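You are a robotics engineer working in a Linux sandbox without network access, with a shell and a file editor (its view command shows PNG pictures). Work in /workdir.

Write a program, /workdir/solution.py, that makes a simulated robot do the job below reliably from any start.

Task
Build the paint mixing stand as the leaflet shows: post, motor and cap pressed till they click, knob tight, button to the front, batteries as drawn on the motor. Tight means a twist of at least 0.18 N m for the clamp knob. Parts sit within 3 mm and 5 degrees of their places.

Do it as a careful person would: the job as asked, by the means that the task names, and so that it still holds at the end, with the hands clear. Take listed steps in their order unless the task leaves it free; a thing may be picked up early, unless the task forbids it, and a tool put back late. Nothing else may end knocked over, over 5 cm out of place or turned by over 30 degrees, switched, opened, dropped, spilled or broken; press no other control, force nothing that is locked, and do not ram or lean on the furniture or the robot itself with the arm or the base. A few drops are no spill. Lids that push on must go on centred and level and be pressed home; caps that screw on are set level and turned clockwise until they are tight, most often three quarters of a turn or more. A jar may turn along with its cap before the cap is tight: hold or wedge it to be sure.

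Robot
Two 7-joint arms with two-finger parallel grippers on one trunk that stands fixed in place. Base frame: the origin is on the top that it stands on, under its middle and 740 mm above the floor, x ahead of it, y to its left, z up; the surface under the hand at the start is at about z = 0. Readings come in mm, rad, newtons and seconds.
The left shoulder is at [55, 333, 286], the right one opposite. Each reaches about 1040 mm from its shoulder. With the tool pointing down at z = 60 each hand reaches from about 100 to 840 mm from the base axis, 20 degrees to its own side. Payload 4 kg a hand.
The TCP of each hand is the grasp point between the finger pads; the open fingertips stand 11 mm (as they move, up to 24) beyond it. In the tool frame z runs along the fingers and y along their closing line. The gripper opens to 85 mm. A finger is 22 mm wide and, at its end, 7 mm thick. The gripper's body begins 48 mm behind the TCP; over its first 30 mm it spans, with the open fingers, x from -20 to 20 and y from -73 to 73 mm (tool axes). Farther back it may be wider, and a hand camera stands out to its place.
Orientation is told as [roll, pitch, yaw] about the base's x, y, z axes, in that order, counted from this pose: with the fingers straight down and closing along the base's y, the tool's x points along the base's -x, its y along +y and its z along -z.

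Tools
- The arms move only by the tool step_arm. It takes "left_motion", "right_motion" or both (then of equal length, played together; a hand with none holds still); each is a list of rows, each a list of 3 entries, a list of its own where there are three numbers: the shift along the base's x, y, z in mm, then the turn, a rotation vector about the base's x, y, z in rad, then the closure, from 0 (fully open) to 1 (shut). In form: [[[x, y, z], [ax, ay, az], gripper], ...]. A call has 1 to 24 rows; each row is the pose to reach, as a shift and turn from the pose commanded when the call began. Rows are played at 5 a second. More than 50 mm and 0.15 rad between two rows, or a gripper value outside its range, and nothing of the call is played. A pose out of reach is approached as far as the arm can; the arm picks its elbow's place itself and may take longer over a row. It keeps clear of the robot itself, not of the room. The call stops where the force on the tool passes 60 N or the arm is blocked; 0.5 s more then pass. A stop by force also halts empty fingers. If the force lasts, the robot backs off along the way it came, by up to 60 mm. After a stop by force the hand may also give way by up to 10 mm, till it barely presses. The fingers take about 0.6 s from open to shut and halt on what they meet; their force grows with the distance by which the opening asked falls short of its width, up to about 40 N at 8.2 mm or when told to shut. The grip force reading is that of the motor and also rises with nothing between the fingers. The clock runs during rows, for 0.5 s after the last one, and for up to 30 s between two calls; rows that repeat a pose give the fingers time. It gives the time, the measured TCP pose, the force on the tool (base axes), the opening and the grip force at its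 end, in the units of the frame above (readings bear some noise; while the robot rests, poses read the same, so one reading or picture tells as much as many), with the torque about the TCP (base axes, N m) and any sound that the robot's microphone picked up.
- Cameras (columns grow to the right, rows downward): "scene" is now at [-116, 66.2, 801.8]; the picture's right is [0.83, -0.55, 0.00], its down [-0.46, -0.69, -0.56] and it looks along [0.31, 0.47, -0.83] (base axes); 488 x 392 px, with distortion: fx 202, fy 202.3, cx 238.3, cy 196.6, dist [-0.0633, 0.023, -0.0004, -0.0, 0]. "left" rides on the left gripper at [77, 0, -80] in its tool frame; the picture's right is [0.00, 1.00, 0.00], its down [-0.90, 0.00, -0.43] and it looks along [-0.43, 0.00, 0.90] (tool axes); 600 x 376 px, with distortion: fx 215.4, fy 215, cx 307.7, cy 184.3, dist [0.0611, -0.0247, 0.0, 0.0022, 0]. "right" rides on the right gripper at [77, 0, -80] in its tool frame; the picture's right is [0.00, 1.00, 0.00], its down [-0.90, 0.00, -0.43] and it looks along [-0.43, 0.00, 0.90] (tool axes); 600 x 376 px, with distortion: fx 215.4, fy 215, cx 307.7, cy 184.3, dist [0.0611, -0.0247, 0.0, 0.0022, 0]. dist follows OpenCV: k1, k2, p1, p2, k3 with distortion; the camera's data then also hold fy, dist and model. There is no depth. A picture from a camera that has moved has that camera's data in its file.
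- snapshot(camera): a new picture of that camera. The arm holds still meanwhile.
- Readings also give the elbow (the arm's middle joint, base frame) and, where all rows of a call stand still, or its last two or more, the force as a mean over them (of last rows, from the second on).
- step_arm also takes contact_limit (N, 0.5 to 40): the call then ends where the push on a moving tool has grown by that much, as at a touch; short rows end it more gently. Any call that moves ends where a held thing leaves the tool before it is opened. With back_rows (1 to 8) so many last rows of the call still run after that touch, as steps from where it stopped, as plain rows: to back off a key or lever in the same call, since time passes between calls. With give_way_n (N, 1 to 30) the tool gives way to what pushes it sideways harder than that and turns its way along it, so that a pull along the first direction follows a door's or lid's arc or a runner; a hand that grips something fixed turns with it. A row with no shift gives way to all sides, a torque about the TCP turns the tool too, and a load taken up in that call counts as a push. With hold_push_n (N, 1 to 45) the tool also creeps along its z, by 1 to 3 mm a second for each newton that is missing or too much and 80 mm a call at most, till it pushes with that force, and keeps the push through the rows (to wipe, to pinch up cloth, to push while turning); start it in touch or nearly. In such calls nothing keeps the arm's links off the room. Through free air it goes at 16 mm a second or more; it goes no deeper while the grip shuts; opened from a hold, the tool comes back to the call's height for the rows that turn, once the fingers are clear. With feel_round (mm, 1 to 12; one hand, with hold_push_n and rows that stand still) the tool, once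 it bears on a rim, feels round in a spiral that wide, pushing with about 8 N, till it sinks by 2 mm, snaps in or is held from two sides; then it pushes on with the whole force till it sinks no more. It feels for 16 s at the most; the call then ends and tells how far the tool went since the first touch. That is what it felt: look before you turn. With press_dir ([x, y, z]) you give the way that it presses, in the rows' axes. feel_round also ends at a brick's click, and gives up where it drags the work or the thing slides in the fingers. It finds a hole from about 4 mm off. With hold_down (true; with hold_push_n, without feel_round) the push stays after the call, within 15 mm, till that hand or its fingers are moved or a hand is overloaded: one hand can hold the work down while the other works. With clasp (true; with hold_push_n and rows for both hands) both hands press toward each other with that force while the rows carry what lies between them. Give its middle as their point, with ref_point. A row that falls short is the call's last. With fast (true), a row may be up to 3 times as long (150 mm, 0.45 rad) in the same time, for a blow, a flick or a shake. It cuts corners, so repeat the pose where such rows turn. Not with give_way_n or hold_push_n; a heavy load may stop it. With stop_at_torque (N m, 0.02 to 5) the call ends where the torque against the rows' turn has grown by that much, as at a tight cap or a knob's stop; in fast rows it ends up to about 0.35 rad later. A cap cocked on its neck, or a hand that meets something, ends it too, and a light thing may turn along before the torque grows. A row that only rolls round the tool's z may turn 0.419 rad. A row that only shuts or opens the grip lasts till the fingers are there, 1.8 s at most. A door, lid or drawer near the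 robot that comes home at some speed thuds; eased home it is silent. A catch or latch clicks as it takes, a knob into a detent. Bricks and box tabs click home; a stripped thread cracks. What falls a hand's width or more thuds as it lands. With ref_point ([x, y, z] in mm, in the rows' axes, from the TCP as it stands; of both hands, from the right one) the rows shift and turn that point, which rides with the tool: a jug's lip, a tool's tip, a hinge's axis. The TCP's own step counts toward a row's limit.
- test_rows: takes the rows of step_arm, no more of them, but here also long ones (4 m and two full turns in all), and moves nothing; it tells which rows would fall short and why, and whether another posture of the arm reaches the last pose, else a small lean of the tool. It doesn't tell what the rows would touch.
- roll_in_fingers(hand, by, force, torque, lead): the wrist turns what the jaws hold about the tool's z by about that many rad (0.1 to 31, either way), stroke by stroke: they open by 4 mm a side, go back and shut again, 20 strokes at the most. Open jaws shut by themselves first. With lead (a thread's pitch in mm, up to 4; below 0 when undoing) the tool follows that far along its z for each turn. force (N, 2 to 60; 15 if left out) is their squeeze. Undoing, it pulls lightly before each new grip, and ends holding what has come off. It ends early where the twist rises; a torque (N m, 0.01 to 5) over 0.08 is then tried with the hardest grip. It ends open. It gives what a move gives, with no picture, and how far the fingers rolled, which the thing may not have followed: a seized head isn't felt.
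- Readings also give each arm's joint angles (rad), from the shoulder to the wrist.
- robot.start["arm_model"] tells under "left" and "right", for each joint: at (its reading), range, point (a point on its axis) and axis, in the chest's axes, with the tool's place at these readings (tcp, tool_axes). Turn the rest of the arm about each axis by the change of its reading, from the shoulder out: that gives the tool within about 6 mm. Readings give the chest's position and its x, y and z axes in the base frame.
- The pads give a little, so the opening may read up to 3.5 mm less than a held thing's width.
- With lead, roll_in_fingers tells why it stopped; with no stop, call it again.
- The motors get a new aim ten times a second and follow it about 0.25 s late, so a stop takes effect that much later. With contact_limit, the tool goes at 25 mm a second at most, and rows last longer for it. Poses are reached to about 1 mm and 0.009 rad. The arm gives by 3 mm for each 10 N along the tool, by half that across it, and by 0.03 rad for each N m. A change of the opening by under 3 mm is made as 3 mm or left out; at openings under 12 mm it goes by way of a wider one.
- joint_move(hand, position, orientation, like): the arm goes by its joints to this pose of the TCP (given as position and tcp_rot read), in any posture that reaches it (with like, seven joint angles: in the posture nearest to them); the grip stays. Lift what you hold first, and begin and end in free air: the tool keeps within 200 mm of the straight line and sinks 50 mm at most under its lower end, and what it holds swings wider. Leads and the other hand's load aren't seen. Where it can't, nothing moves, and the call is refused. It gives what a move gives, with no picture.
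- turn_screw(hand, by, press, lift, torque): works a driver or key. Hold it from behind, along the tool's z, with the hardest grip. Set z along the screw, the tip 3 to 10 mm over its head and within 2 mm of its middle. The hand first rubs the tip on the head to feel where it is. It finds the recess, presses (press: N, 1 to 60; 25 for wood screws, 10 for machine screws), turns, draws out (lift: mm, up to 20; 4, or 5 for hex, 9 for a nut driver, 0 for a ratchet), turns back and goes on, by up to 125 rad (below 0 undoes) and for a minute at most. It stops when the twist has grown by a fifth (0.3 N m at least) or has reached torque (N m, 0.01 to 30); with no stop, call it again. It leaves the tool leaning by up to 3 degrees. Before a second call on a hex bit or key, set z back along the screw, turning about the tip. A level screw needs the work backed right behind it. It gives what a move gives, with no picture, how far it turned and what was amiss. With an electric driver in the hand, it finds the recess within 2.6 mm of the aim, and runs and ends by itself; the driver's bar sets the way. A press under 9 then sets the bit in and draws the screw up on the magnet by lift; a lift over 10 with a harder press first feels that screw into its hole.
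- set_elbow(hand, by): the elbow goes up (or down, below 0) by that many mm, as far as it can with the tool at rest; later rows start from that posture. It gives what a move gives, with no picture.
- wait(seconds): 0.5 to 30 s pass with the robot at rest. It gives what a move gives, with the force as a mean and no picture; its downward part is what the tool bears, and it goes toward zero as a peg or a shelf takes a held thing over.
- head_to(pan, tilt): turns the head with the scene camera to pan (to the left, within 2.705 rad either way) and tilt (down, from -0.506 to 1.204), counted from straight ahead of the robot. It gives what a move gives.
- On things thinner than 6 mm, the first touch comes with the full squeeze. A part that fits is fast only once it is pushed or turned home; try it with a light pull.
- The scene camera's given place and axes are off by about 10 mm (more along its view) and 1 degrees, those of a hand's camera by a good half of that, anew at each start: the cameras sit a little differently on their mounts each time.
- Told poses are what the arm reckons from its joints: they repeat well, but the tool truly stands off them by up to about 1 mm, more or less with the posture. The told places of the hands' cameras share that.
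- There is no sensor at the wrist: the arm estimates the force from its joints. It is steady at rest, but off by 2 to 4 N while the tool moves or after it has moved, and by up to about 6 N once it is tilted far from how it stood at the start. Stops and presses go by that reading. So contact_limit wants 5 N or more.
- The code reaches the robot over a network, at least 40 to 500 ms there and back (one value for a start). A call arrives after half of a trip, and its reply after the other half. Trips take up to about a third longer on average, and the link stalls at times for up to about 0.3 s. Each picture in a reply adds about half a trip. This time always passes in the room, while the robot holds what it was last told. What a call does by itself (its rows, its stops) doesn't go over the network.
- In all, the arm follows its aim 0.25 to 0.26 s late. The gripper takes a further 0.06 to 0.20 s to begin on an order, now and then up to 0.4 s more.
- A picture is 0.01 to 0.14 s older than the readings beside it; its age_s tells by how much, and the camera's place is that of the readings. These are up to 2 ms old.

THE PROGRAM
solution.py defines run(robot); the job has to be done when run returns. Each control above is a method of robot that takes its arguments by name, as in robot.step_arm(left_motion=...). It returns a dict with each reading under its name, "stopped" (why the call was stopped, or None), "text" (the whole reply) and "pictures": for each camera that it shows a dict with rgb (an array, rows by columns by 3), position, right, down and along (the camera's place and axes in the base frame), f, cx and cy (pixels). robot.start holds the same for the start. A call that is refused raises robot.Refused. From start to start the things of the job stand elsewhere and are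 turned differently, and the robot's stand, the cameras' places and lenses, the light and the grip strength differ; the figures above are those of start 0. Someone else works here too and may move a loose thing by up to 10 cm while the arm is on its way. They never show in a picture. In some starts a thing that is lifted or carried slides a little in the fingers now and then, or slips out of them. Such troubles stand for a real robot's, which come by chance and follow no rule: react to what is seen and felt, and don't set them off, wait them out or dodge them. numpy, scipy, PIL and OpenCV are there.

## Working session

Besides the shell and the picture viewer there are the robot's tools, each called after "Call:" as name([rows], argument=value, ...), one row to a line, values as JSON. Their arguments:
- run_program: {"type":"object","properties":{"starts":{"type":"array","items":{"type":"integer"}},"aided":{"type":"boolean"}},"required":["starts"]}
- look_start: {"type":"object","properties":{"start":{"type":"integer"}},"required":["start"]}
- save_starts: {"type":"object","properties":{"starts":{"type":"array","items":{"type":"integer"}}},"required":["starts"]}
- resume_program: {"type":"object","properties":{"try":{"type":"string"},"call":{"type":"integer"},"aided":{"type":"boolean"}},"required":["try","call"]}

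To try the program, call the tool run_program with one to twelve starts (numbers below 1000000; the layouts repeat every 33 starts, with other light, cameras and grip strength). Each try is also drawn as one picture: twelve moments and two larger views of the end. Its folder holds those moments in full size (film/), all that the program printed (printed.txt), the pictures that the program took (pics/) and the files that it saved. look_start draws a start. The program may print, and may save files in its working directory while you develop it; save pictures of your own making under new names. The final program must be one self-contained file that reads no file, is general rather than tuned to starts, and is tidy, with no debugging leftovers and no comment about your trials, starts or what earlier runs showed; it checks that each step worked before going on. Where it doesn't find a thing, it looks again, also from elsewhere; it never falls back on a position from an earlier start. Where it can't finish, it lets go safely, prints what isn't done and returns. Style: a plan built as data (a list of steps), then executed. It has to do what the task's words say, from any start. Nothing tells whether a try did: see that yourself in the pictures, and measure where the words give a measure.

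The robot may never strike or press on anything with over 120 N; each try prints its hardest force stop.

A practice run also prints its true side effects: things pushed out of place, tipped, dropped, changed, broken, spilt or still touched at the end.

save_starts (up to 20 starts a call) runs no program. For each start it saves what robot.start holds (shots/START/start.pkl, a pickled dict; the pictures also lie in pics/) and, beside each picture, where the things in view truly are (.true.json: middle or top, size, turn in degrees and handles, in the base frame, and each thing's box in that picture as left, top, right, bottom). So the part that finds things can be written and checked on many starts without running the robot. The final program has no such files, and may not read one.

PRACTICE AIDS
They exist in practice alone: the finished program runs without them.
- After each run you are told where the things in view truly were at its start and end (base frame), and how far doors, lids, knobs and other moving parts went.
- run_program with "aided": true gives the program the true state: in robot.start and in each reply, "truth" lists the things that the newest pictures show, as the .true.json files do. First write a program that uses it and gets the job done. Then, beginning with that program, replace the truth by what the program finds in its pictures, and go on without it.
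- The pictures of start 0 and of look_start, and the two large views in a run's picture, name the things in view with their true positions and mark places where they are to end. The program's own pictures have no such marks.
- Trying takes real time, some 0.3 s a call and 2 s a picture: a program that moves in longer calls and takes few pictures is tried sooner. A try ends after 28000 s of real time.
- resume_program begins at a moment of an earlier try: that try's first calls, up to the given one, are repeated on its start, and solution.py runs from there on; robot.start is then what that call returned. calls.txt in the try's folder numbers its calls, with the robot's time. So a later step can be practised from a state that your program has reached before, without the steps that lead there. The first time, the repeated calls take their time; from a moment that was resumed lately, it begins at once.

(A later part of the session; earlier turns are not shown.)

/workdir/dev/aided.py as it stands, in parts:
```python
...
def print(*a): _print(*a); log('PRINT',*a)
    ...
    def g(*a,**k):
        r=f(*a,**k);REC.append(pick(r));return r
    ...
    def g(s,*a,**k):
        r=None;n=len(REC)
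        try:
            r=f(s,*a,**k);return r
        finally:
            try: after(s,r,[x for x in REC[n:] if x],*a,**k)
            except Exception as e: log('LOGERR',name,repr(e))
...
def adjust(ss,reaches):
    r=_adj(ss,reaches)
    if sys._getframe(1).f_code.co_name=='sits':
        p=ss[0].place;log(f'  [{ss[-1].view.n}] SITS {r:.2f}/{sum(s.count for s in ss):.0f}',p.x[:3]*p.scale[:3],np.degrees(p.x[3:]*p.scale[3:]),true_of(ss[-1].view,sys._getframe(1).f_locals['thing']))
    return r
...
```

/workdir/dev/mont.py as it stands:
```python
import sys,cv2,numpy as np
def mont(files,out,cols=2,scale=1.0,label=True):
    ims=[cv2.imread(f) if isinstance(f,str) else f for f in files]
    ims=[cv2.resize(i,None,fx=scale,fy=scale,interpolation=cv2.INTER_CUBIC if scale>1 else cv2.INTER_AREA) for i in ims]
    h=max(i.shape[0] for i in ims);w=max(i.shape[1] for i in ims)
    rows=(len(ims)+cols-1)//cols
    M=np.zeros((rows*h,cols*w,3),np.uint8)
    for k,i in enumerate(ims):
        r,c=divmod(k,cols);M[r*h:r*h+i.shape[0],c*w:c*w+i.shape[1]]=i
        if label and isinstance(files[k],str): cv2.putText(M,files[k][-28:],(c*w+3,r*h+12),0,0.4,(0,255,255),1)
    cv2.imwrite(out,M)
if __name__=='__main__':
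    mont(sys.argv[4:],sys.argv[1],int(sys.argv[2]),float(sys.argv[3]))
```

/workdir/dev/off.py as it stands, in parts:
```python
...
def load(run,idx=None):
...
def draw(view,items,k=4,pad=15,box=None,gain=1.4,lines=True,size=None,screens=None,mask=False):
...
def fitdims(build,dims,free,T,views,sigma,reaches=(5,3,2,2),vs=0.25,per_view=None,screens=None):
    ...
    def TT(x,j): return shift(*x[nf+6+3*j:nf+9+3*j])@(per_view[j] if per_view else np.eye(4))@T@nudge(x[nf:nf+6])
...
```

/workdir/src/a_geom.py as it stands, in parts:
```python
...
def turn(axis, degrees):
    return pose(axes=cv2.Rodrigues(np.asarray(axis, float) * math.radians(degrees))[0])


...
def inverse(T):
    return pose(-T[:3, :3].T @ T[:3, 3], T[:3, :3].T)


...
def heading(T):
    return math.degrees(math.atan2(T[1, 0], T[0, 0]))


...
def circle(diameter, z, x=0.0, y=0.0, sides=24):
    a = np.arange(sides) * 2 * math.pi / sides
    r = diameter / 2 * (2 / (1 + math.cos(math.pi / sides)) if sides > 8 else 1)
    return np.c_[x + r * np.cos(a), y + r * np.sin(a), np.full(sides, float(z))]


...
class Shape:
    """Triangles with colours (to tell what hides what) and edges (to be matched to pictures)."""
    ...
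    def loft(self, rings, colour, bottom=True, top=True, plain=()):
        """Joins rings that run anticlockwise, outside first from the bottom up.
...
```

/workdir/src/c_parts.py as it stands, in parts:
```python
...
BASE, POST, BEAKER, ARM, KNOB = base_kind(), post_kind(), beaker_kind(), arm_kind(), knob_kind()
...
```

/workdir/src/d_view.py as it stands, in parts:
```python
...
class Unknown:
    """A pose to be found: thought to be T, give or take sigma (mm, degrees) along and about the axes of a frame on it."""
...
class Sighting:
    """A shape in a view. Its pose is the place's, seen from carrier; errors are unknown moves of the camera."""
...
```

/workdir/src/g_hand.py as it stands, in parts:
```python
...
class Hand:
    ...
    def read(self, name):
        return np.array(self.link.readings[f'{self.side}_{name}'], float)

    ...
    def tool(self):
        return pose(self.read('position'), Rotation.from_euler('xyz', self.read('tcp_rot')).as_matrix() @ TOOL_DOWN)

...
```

```bash
cd /workdir; grep -v "step_ . [0-9]*  \[\|joint" runs/017_start1/log.txt | sed -n '1,400p' | cut -c1-190 | grep -v "contact_limit': 9" | sed -n '1,150p'
```

```text
WORLD base [294.4 124.6  24. ] y-89.9 l0.0 | leaflet [552.9 114.9 131.3] y-93.8 l0.0 | holder [378.8 -71.7  74. ] y-103.1 l0.0 | arm [166.7 220.2  10.2] y102.5 l0.0 | motor [285.8 282.8  19.
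MOUNTS [ 0.3 -1.8  4.3  0.1  0.4  0.4] [ 2.6 -0.4 -7.6 -0.  -0.3 -0.1]
CHECKPOINT post 57 cpu 33
PLAN post  l0/0:3.2 0s
  [20] SEE post [388.1 273.3  68. ] y115.8 l0.0 0.74/58 0.74/58 TRUE [389.0, 273.0, 68.0] -64.0 0 0.0
  [21] SEE post [387.9 273.4  68. ] y115.5 l0.0 0.70/69 0.70/70 TRUE [389.0, 273.0, 68.0] -64.0 0 0.0
  [22] HELD post [388.  272.9  98.6] y115.4 l0.1 0.73 0.70 slid [-0.1  0.3 -0.2] [0.  0.3 0.1] TRUE [389.0, 273.0, 98.0] -64.0 0 31.0
  [23] HELD post [294.1 184.2 150.5] y90.4 l0.0 0.81 0.71 slid [ 0.1  0.3 -0.3] [-0.   0.1 -0.1] TRUE [295.0, 184.0, 150.0] -90.0 0 83.0
  [23] SEE base [294.  125.8  24. ] y-90.1 l0.0 0.80/176 0.80/176 TRUE [295.0, 124.0, 24.0] -90.0 0 0.0
  [24] HELD post [293.8 185.8 121.8] y89.7 l0.0 0.78 0.78 slid [ 0.   0.3 -0.2] [-0.   0.1  0. ] TRUE [295.0, 185.0, 122.0] -90.0 0 54.0
  [24] SEE base [294.2 125.8  24. ] y-90.4 l0.0 0.77/192 0.77/192 TRUE [295.0, 124.0, 24.0] -90.0 0 0.0
  approach post proud 35.8 off [-0.8  0.1]
#75 t216 step_ l 6 {'contact_limit': 6} [295.2 186.  178.3] [ 0.  -0.1 89.8] F [-1.  -0.8 -2.6] w 14.0 45.5
#76 t218 step_ l 10 {'contact_limit': 6} [294.4 185.5 154.9] [-0.1 -0.1 89.8] F [ 0.   0.5 -1.3] w 14.0 45.6 stopped in row 10 (left 
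  hold_on post proud 1.2 off [-0.3 -0.3]
  enter post proud 1.2 off [-0.3 -0.3]
#77 t221 step_ l 10 {'hold_push_n': 15} [295.7 184.9 154.9] [-0.2 -0.1 89.8] F [-1.6  1.4 13.4] w 14.0 45.4
  hold_on post proud 1.2 off [ 1.3 -0.9]
#78 t224 step_ l 10 {'hold_push_n': 25} [294.6 185.3 153.4] [-0.1 -0.1 89.9] F [-4.9  2.9 22.3] w 14.0 45.9 heard: snap
  hold_on post proud -0.3 off [-0.1 -0.5]
  [25] SITS 0.77/55 [-0.6 -1.1 -0.6] [-0.7  0.3  0.5] TRUE [295.0, 185.0, 86.0] -90.0 0 18.0
CHECKPOINT beaker 81 cpu 36
PLAN beaker  l0/0:3.3 0s
  [26] SEE beaker [ 119.1 -164.8   39. ] y144.1 l0.0 0.81/61 0.81/61 TRUE [119.0, -166.0, 39.0] -75.0 0 0.0
  [27] SEE beaker [ 118.6 -165.2   39. ] y143.8 l0.0 0.84/77 0.84/77 TRUE [119.0, -166.0, 39.0] -75.0 0 0.0
  [28] HELD beaker [ 118.3 -164.6   67.5] y143.4 l0.4 0.87 0.88 slid [-0.3  0.   1.2] [ 0.5 -0.2  0.3] TRUE [119.0, -166.0, 69.0] -75.0 0 29.0
  [29] HELD beaker [293.6  85.8 100. ] y44.9 l0.3 0.86 0.87 slid [-0.2  0.1  0.9] [ 0.5 -0.2  0. ] TRUE [294.0, 85.0, 100.0] -174.0 1 61.0
  [29] SEE base [294.5 125.7  24. ] y-90.7 l0.0 0.72/116 0.69/116 TRUE [295.0, 124.0, 24.0] -90.0 0 0.0
  [30] HELD beaker [294.6  85.5  70.9] y44.4 l0.4 0.83 0.85 slid [-0.5  0.2  1.5] [ 0.5  0.  -0. ] TRUE [295.0, 84.0, 71.0] -174.0 1 32.0
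  [30] SEE base [294.8 125.9  24. ] y-90.6 l0.0 0.70/136 0.49/113 TRUE [295.0, 124.0, 24.0] -90.0 0 0.0
  approach beaker proud 13.9 off [ 0.4 -0.6]
#97 t260 step_ l 6 {'contact_limit': 6} [293.8  85.5  94.3] [ 0.6 -0.2 44.4] F [-1.6 -1.4 -3.9] w 57.2 8.2
#98 t261 step_ l 4 {'contact_limit': 6} [294.2  84.9  90.3] [ 0.6 -0.2 44.4] F [-1.8 -1.7 -2. ] w 57.2 8.8
  hold_on beaker proud -0.9 off [ 0.2 -0.3]
  enter beaker proud -0.9 off [ 0.2 -0.3]
  [31] SITS 0.81/55 [-0.8 -0.9  1.3] [-0.3 -0.5  0.1] TRUE [295.0, 84.0, 57.0] -174.0 0 18.0
CHECKPOINT arm 101 cpu 38
PLAN arm  r15/15:2.9 0s
  [32] SEE arm [166.2 219.4  10.2] y102.6 l0.0 0.81/122 0.81/121 TRUE [168.0, 220.0, 10.0] 103.0 0 0.0
  [33] SEE arm [165.8 220.   10.2] y102.4 l0.0 0.78/155 0.78/155 TRUE [168.0, 220.0, 10.0] 103.0 0 0.0
  [34] HELD arm [165.5 219.8  40.1] y102.7 l0.7 0.80 0.50 slid [0.1 0.4 0.2] [-0.5 -0.  -0.1] TRUE [166.0, 220.0, 40.0] 102.0 0 29.0
  [35] HELD arm [294.9 136.1 199. ] y-90.8 l0.4 0.80 0.80 slid [0.2 0.6 0.1] [-0.1 -0.   0. ] TRUE [295.0, 136.0, 199.0] -91.0 1 188.0
  [35] SEE base [295.9 124.4  24. ] y-89.9 l0.0 0.68/73 0.66/72 TRUE [295.0, 124.0, 24.0] -90.0 0 0.0
  [36] HELD arm [295.5 134.  169.9] y-89.9 l0.1 0.82 0.82 slid [0.2 0.7 0.2] [-0.2 -0.  -0. ] TRUE [295.0, 134.0, 170.0] -90.0 0 160.0
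  [36] SEE base [295.1 123.4  24. ] y-90.3 l0.0 0.68/78 0.69/78 TRUE [295.0, 124.0, 24.0] -90.0 0 0.0
  approach arm proud 31.7 off [0.3 0.9]
#122 t314 step_ r 13 {'contact_limit': 6} [294.8 139.4 162.9] [ -0.5 -15.2 -90.1] F [ 0.8  1.8 -2.7] w 41.9 45.4
#123 t316 step_ r 5 {'contact_limit': 6} [294.5 139.6 157.2] [ -0.6 -15.2 -90.1] F [ 2.1  3.9 -3.4] w 41.9 45.8 stopped in row 5 (right 
  hold_on arm proud 0.6 off [-0.2  0.8]
  enter arm proud 0.6 off [-0.2  0.8]
  [37] SITS 0.83/119 [-0.4  1.7 -0.6] [3.7 0.4 0.2] TRUE [295.0, 134.0, 136.0] -90.0 3 122.0
CHECKPOINT knob 126 cpu 40
PLAN knob  l0/0:2.5 0s
  [38] SEE knob [311.3 353.4   9.5] y77.2 l0.0 0.68/25 0.67/25 TRUE [313.0, 354.0, 10.0] -98.0 0 0.0
  [39] SEE knob [311.1 353.3   9.5] y77.2 l0.0 0.72/26 0.72/26 TRUE [313.0, 354.0, 10.0] -98.0 0 0.0
  [40] HELD knob [311.2 354.1  59.9] y77.1 l0.2 0.59 0.66 slid [-0.1  0.1 -0.1] [-0.  0.  0.] TRUE [312.0, 355.0, 59.0] -98.0 0 50.0
  [41] HELD knob [295.3 185.4 198.8] y44.8 l0.2 0.70 0.62 slid [-0.1  0.2 -0. ] [-0. -0. -0.] TRUE [296.0, 185.0, 198.0] -130.0 1 188.0
  [41] SEE post [294.5 185.5  86. ] y89.7 l0.0 0.79/22 0.79/22 TRUE [295.0, 185.0, 86.0] -90.0 0 18.0
  [42] HELD knob [294.3 186.2 168.8] y44.7 l1.1 0.62 0.62 slid [0.  0.2 0.2] [-0.  -1.1  0. ] TRUE [295.0, 186.0, 169.0] -130.0 0 160.0
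  [42] SEE post [293.7 185.5  86. ] y89.5 l0.0 0.86/15 0.64/16 TRUE [295.0, 185.0, 86.0] -90.0 0 18.0
  approach knob proud 17.0 off [0.8 0.8]
#146 t361 step_ l 5 {'contact_limit': 6} [293.9 185.3 180.6] [-0.2  1.  44.6] F [ 0.  -1.5 -1. ] w 30.1 45.6
#147 t362 step_ l 5 {'contact_limit': 6} [293.9 185.3 179. ] [-0.1  1.  44.7] F [-1.  -1.7 -1.1] w 30.1 45.8 stopped in row 2 (left h
  hold_on knob proud 6.2 off [ 0.1 -0. ]
  enter knob proud 6.2 off [ 0.1 -0. ]
#148 t365 step_ l 8 {'hold_push_n': 5} [293.9 185.3 179. ] [-0.1  1.  44.7] F [-1.9 -1.   4.8] w 30.1 45.5
  hold_on knob proud 6.2 off [ 0.1 -0. ]
#149 t401 roll_ l  {'by': 8, 'force': 20, 'torque': 0.33, 'lead': 1.0} [295.1 185.3 177.8] [ -1.2   0.2 -53.8] F [-1.1 -1.1 -1.7] w 44.8 0.1 fingers rolled: 7.994 strokes: 4
#151 t448 roll_ l  {'by': 8, 'force': 20, 'torque': 0.33, 'lead': 1.0} [294.7 185.5 175.4] [ 0.1 -0.1 27.5] F [ 0.6 -1.3 -1.8] w 44.8 0.1 fingers rolled: 7.994 strokes: 4
#153 t484 roll_ l  {'by': 8, 'force': 20, 'torque': 0.33, 'lead': 1.0} [294.7 184.9 174. ] [  0.1  -0.1 -71. ] F [-0.9  0.7 -1.7] w 44.5 0.0 fingers rolled: 7.994 strokes: 4
#155 t529 roll_ l  {'by': 8, 'force': 20, 'torque': 0.33, 'lead': 1.0} [295.  185.4 172.2] [0.8 0.7 9.8] F [ 0.9 -0.1  0.2] w 44.5 0.1 fingers rolled: 7.994 strokes: 4
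#157 t570 roll_ l  {'by': 8, 'force': 20, 'torque': 0.33, 'lead': 1.0} [294.2 185.5 171.4] [ 0.3  0.1 98.5] F [-0.9 -1.3 -1.7] w 44.5 0.0 fingers rolled: 5.672 strokes: 5 stopped: the twist 
  [43] SITS 0.70/30 [ 0.3 -0.1  0.1] [ 0.3  0.6 -0.1] TRUE [295.0, 185.0, 152.0] -127.0 0 143.0
CHECKPOINT whisk 159 cpu 42
PLAN whisk  r12/12:2.5 1s
  [44] SEE whisk [ 368.6 -117.3  101. ] y-59.6 l0.0 0.83/22 0.83/21 TRUE [369.0, -117.0, 101.0] -103.0 0 30.0
  [45] SEE whisk [ 368.6 -117.   101. ] y-59.6 l0.0 0.74/28 0.73/28 TRUE [369.0, -117.0, 101.0] -103.0 0 30.0
  [46] HELD whisk [ 369.  -116.3  232. ] y-59.2 l0.4 0.77 0.81 slid [-0.1  0.5 -1.1] [ 0.4  0.2 -0.5] TRUE [369.0, -117.0, 231.0] -104.0 0 160.0
  [47] HELD whisk [295.   83.3 255.1] y134.7 l0.1 0.66 0.72 slid [-0.2  0.5 -1.1] [ 0.2  0.3 -0.4] TRUE [296.0, 85.0, 254.0] 90.0 0 183.0
  [47] SEE arm [293.7 134.1 138.2] y-90.4 l0.0 0.86/50 0.86/50 TRUE [294.0, 135.0, 138.0] -90.0 0 128.0
  [48] HELD whisk [294.   83.2 227.4] y134.9 l0.6 0.61 0.70 slid [ 1.9  0.7 -3.7] [ 0.4 -0.4 -0.6] TRUE [294.0, 86.0, 225.0] 90.0 0 154.0
  [48] SEE arm [293.4 134.1 138.2] y-90.5 l0.0 0.81/79 0.81/78 TRUE [294.0, 135.0, 138.0] -90.0 0 128.0
  approach whisk proud 125.9 off [ 0.6 -0.8]
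#179 t621 step_ r 19 {'contact_limit': 6} [295.   83.2 257.5] [  0.7 -11.8 134.2] F [-1.   2.  -0.8] w 22.9 45.5
#180 t625 step_ r 19 {'contact_limit': 6} [294.9  83.9 220.2] [  0.4 -11.6 133.9] F [ 0.4  1.4 -0.6] w 22.9 45.8
#181 t630 step_ r 19 {'contact_limit': 6} [295.5  82.9 182.4] [  0.5 -11.6 133.9] F [-0.1 -1.8  0.5] w 22.9 45.2
#182 t632 step_ r 5 {'contact_limit': 6} [295.8  82.6 177.5] [  0.6 -11.3 133.8] F [ 1.1 -2.6 -0.4] w 22.9 45.8 stopped in row 5 (right 
  hold_on whisk proud 2.8 off [ 1.2 -1.7]
  enter whisk proud 2.8 off [ 1.2 -1.7]
#183 t634 step_ r 8 {'hold_push_n': 8} [295.8  82.5 177.3] [  0.5 -11.4 133.8] F [ 1.4 -5.9  7.1] w 22.9 45.4
  hold_on whisk proud 2.6 off [ 1.1 -1.5]
#184 t637 step_ r 8 {'hold_push_n': 15} [296.1  82.3 177.1] [  0.5 -11.5 133.8] F [ 0.  -8.4 16.2] w 22.9 46.0
  hold_on whisk proud 2.4 off [ 1.2 -1.5]
  [49] SITS 0.86/26 [ 0.3 -0.8  2.3] [0.7 0.4 0. ] TRUE [293.0, 86.0, 101.0] 89.0 0 30.0
CHECKPOINT motor 187 cpu 45
PLAN motor  r1/1:3.0 r42/57:2.4 l0/0:3.2 20s
  [50] SEE motor [286.7 282.3  19.9] y-32.8 l99.2 0.77/76 0.76/76 TRUE [287.0, 283.0, 19.0] -33.0 99 -8.0
  [51] SEE motor [286.9 282.2  19.9] y-32.9 l99.2 0.73/112 0.73/111 TRUE [287.0, 283.0, 19.0] -33.0 99 -8.0
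  [52] HELD motor [286.8 282.2  49.9] y-32.9 l98.5 0.77 0.77 slid [-0.2  0.6  0.3] [-0.1 -0.5  0. ] TRUE [287.0, 283.0, 49.0] -33.0 99 22.0
  [53] HELD motor [394.7 284.9  49.8] y0.1 l99.4 0.83 0.83 slid [-0.2  0.6  0.2] [-0.1 -0.5  0. ] TRUE [394.0, 286.0, 49.0] 0.0 100 22.0
#198 t682 step_ r 3 {'contact_limit': 8} [394.2 259.1  39.5] [ -0.1  -0.2 -89.9] F [-1.4  1.2 -3. ] w 41.9 45.4
#199 t684 step_ r 6 {'contact_limit': 5} [394.5 259.7  34.2] [ -0.2  -0.2 -89.9] F [0.3 0.8 1.3] w 41.9 46.0
  [54] SEE motor [394.8 285.   19.9] y0.4 l99.2 0.80/77 0.80/77 TRUE [395.0, 286.0, 19.0] 0.0 99 -8.0
PLAN motor  r42/57:2.4 l0/0:3.2 12s
  [55] SEE motor [394.2 285.5  19.9] y0.2 l99.2 0.89/98 0.89/98 TRUE [395.0, 286.0, 19.0] 0.0 99 -8.0
  [56] SEE motor [394.4 285.2  19.9] y0.1 l99.2 0.84/101 0.84/101 TRUE [395.0, 286.0, 19.0] 0.0 99 -8.0
  [57] HELD motor [394.4 284.4  49.8] y-0.2 l98.8 0.82 0.81 slid [-0.1  0.2 -0.3] [-0.1 -0.1  0.4] TRUE [395.0, 285.0, 49.0] 0.0 99 22.0
  [58] HELD motor [ 265.2 -155.5   80.2] y30.2 l0.4 0.76 0.76 slid [-0.2  0.2 -0.1] [-0.1 -0.   0.4] TRUE [265.0, -156.0, 80.0] 30.0 0 29.0
#215 t726 step_ r 3 {'contact_limit': 8} [ 257.3 -141.4   92.7] [ -0.4 -56.7 -59.3] F [ 3.8  2.9 -0.6] w 41.9 45.2
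#216 t728 step_ r 6 {'contact_limit': 5} [ 257.3 -141.5   87.5] [ -0.5 -57.1 -59.2] F [ 1.8  3.8 -1.3] w 41.9 45.4 stopped in row 6 (right 
  [59] SEE motor [ 264.8 -154.8   51. ] y30.7 l0.0 0.79/98 0.80/98 TRUE [266.0, -156.0, 51.0] 30.0 0 0.0
PLAN motor  l0/0:3.2 0s
  [60] SEE motor [ 265.3 -154.7   51. ] y30.1 l0.0 0.79/82 0.79/83 TRUE [266.0, -156.0, 51.0] 30.0 0 0.0
  [61] SEE motor [ 265.3 -155.    51. ] y29.9 l0.0 0.82/115 0.82/116 TRUE [266.0, -156.0, 51.0] 30.0 0 0.0
  [62] HELD motor [ 264.7 -154.8   79.9] y30.2 l0.1 0.82 0.84 slid [0.  0.2 0.7] [-0.1 -0.4 -0.2] TRUE [266.0, -157.0, 80.0] 30.0 0 29.0
  [63] HELD motor [292.8  84.2 258.9] y-90.5 l0.7 0.80 0.79 slid [0.7 0.2 0.1] [-0.1 -0.9 -0.1] TRUE [293.0, 83.0, 258.0] -90.0 0 207.0
  [63] SEE arm [293.6 135.7 138.2] y-90.1 l0.0 0.80/83 0.80/83 TRUE [294.0, 135.0, 138.0] -90.0 0 128.0
  [64] HELD motor [293.4  86.2 228.6] y-90.4 l0.2 0.78 0.78 slid [0.6 0.2 0.2] [-0.  -0.8 -0.1] TRUE [294.0, 85.0, 228.0] -90.0 0 177.0
  [64] SEE arm [293.4 135.7 138.2] y-90.3 l0.0 0.81/87 0.81/87 TRUE [294.0, 135.0, 138.0] -90.0 0 128.0
  approach motor proud 35.3 off [ 0.5 -0. ]
#240 t779 step_ l 16 {'contact_limit': 6} [293.5  85.9 237.3] [ 0.   0.7 -0.5] F [ 0.1 -0.8 -2.8] w 41.9 45.9
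#241 t781 step_ l 4 {'contact_limit': 6} [294.1  85.8 237.1] [-0.1  1.1 -0.5] F [-0.3 -1.2 -1.4] w 41.9 45.6 stopped in row 4 (left h
  hold_on motor proud 2.2 off [ 0.  -0.3]
  enter motor proud 2.2 off [ 0.  -0.3]
#242 t784 step_ l 10 {'hold_push_n': 15} [294.6  85.1 236.4] [ 0.2  1.1 -0.5] F [-1.8  1.1 15.1] w 41.9 45.4
  hold_on motor proud 1.5 off [ 0.5 -0.5]
#243 t786 step_ l 10 {'hold_push_n': 25} [293.7  85.3 235.4] [ 0.3  0.9 -0.4] F [-3.6  3.2 25.1] w 41.9 45.2 heard: snap
  hold_on motor proud 0.5 off [-0.1 -0.2]
  [65] SITS 0.82/87 [0.1 0.1 1.9] [ 0.1 -0.1  0.1] TRUE [293.0, 85.0, 194.0] -90.0 0 143.0
CHECKPOINT left battery 246 cpu 80
  [66] SEE motor [293.3  86.1 193.3] y-90.2 l0.0 0.87/116 0.87/116 TRUE [293.0, 85.0, 194.0] -90.0 0 143.0
LABEL {'left battery': 1, 'right battery': -1}
PLAN battery  l15/15:2.3 1s
  [67] SEE battery [212.7  10.   25. ] y56.0 l0.0 0.88/29 0.89/29 TRUE [213.0, 9.0, 25.0] -68.0 0 0.0
  [68] SEE battery [212.6  10.2  25. ] y56.0 l0.0 0.88/37 0.88/37 TRUE [213.0, 9.0, 25.0] -68.0 0 0.0
  [69] HELD battery [212.3  10.8  55.6] y56.4 l0.9 0.85 0.86 slid [-0.8 -0.  -0.3] [-0.1  0.9  0.1] TRUE [212.0, 10.0, 55.0] -68.0 0 30.0
  [70] HELD battery [293.3  94.3 305.6] y-135.2 l0.2 0.90 0.90 slid [-0.7  0.1 -0.2] [-0.2  0.8  0.2] TRUE [293.0, 94.0, 305.0] 100.0 1 280.0
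  [70] SEE motor [293.5  86.1 193.3] y-90.3 l0.0 0.82/94 0.82/95 TRUE [293.0, 85.0, 194.0] -90.0 0 143.0
  [71] HELD battery [294.   93.9 275.6] y-135.2 l0.2 0.87 0.88 slid [-0.8  0.1 -0.3] [-0.2  1.   0.2] TRUE [294.0, 93.0, 276.0] 100.0 1 250.0
  [71] SEE motor [294.   86.1 193.3] y-90.5 l0.0 0.86/102 0.86/102 TRUE [293.0, 85.0, 194.0] -90.0 0 143.0
  approach left battery proud 44.0 off [ 0.  -0.5]
#265 t829 step_ l 8 {'contact_limit': 6} [298.8  99.1 300.3] [  -0.1  -15.9 -135.5] F [-0.2 -0.5 -2.1] w 14.0 46.1
#266 t832 step_ l 11 {'contact_limit': 6} [299.3  99.  273.1] [  -0.1  -16.  -135.5] F [ 0.  -0.4  2.7] w 14.0 45.8
  hold_on left battery proud 0.3 off [ 0.5 -0.4]
  enter left battery proud 0.3 off [ 0.5 -0.4]
  [72] SITS 0.79/13 [0.7 0.2 1.3] [-0.7  1.1  0. ] TRUE [294.0, 93.0, 232.0] 100.0 0 207.0
CHECKPOINT right battery 269 cpu 83
PLAN battery  r15/15:2.0 1s
  [73] SEE battery [380.  -66.3  31. ] y-52.5 l180.0 0.63/7 0.62/7 TRUE [381.0, -67.0, 31.0] -103.0 180 6.0
  [74] SEE battery [379.4 -66.4  31. ] y-52.5 l180.0 0.73/13 0.71/13 TRUE [381.0, -67.0, 31.0] -103.0 180 6.0
```

```bash
cd /workdir; cat > dev/q1.py <<'E'
exec(open('dev/off.py').read())
ims=[]
for run,idx in (('017_start4',[65,66,67]),('017_start22',[41]),('017_start1',[39,40,41,42])):
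    for v in load(run,idx):
        if v.d['load']: T=v.tool@inverse([g for g in KNOB.grips if g.fits][0].tool)
        else: T=[t for t in v.things if t.kind is KNOB][0].pose
        ims+= [draw(v,[(KNOB.shape,T)],size=380,pad=14,gain=1.9,lines=l) for l in (0,1)]
mont(ims,'dev/m.png',4)
E
python dev/q1.py
```

```text
(no output)
```

View /workdir/dev/m.png

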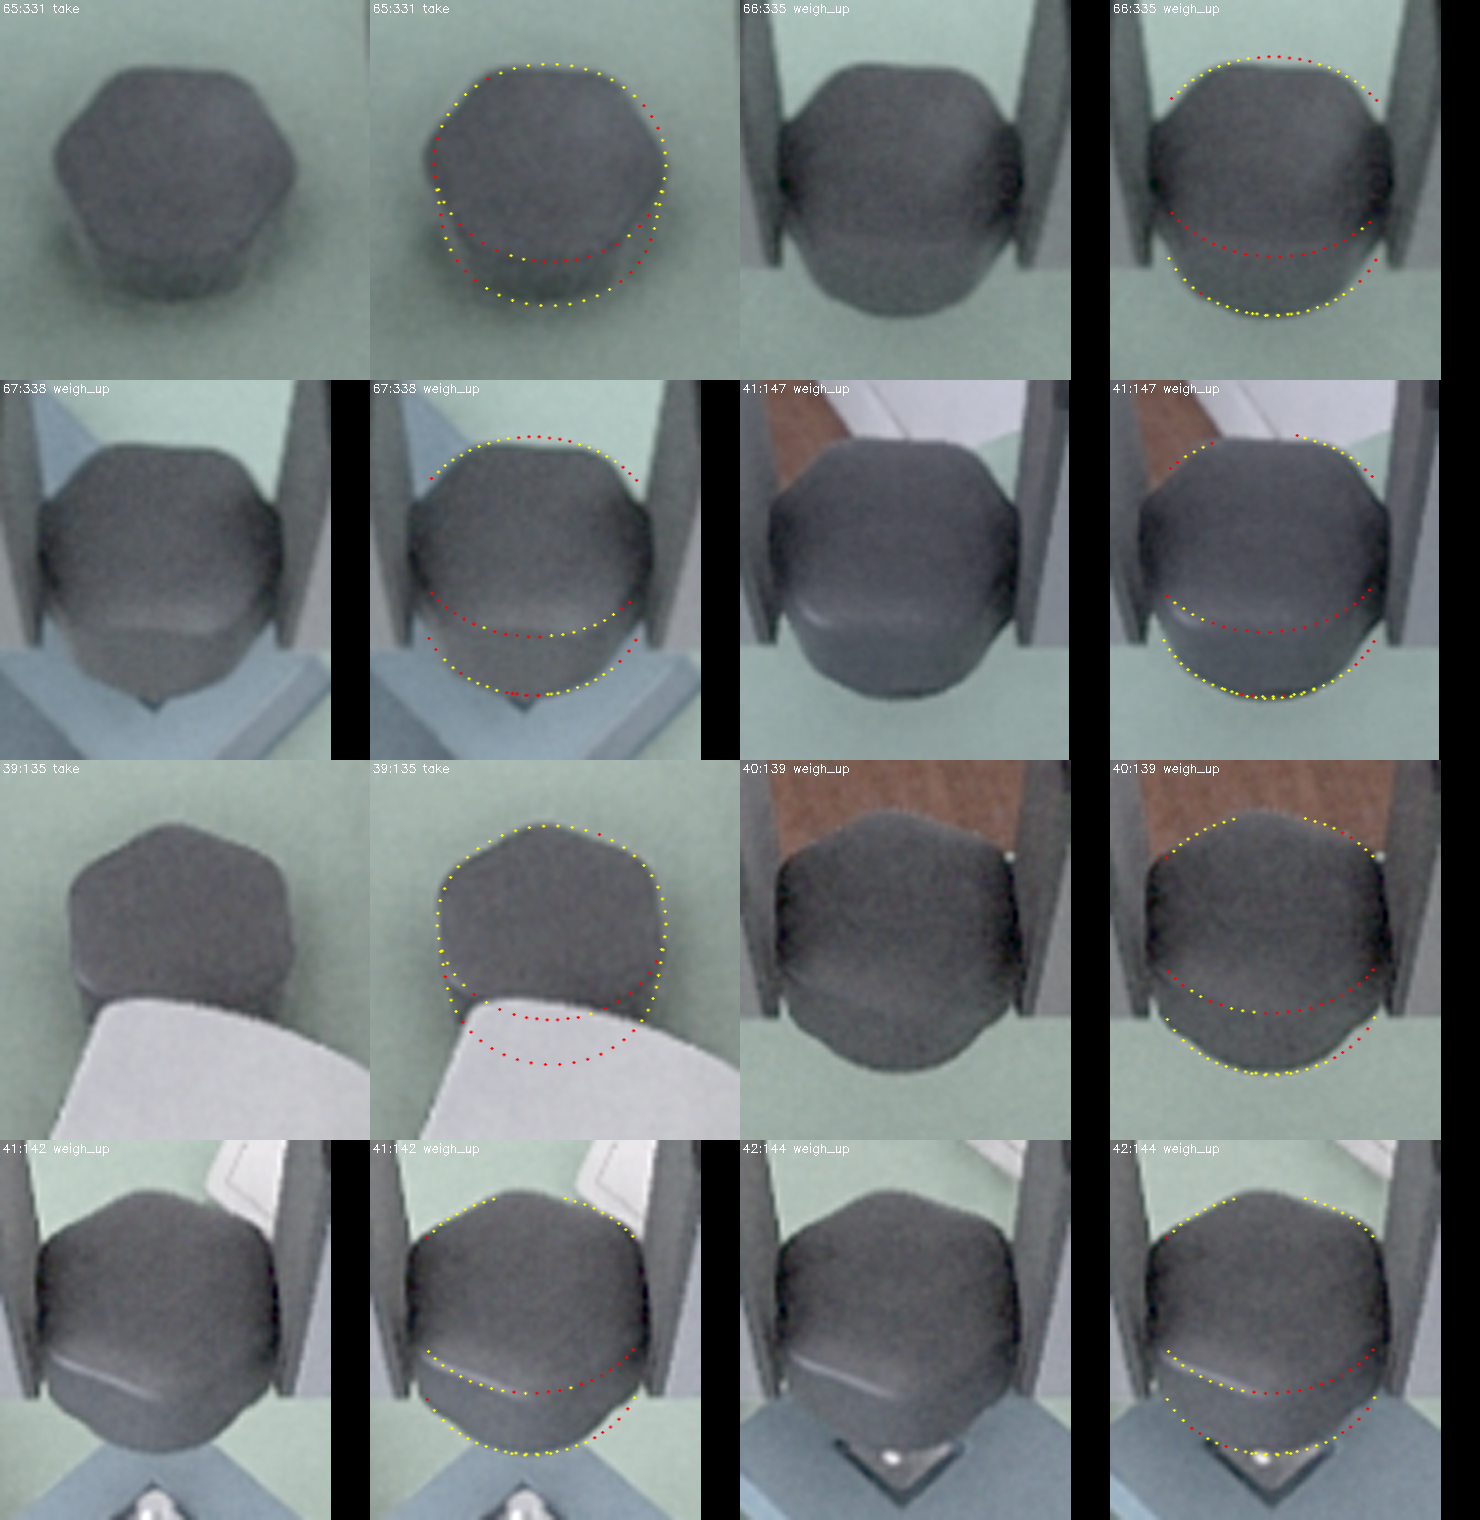

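```bash
cd /workdir; cat > dev/q2.py <<'E'
exec(open('dev/off.py').read())
def lobes(d,a,z,sides=36):
    t=np.arange(sides)*2*math.pi/sides;r=d/2+a*np.cos(6*t);return np.c_[r*np.cos(t),r*np.sin(t),np.full(sides,float(z))]
def build(d,a,foot,z0,z1,z2,inset):
    s=Shape().loft([circle(foot,0),circle(foot,z0)],'black',top=False,plain=(1,))
    return s.loft([lobes(d,a,z0),lobes(d,a,z1),lobes(d-0.6*inset,a,z1+0.7*(z2-z1)),lobes(d-2*inset,a,z2)],'black',plain=())
D=dict(d=30,a=0.9,foot=25,z0=5,z1=16,z2=19,inset=2.5)
ims=[]
for run,idx,held in (('017_start4',[64,65],[66]),('017_start22',[39,40],[41]),('017_start1',[38],[40,41,42])):
    V=load(run,idx+held);g=[g for g in KNOB.grips if g.fits][0].tool
    T=[t for t in V[len(idx)].things if t.kind is KNOB][0].pose
    per=[np.eye(4)]*len(idx)+[v.tool@inverse(g)@inverse(T) for v in V[len(idx):]]
    best=max(range(0,60,5),key=lambda y:adjust([Sighting(v,build(**D),Unknown(P@T@turn(Z,y),(.5,.5,.3,.1,.1,1))) for v,P in zip(V,per)],(3,2)))
    d,P,Ts=fitdims(build,D,['d','a','foot','z0','z2'],T@turn(Z,best),V,(1,1,0.2,.2,.2,5),per_view=per,vs=0.4)
    print(best,heading(P)%60)
    ims+=[draw(v,[(build(**d),TT)],size=380,pad=14,gain=1.9) for v,TT in zip(V,Ts)]
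mont(ims,'dev/m.png',4)
E
python dev/q2.py
```

```text
d=30.28(0.15) a=0.68(0.07) foot=25.85(0.84) z0=5.31(0.51) z2=17.80(0.34) support 0.67
  pose [204.74 321.9   -0.04] yaw -109.17 lean 0.04
25 10.834447166635982
d=30.39(0.13) a=0.73(0.07) foot=25.65(0.49) z0=5.89(0.44) z2=17.92(0.39) support 0.75
  pose [348.48 368.16  -0.04] yaw 87.75 lean 0.04
25 27.748280817109944
d=30.49(0.16) a=0.73(0.07) foot=24.98(0.71) z0=5.95(0.53) z2=17.80(0.60) support 0.72
  pose [310.89 353.26  -0.02] yaw 83.13 lean 0.03
5 23.12902054905875
```

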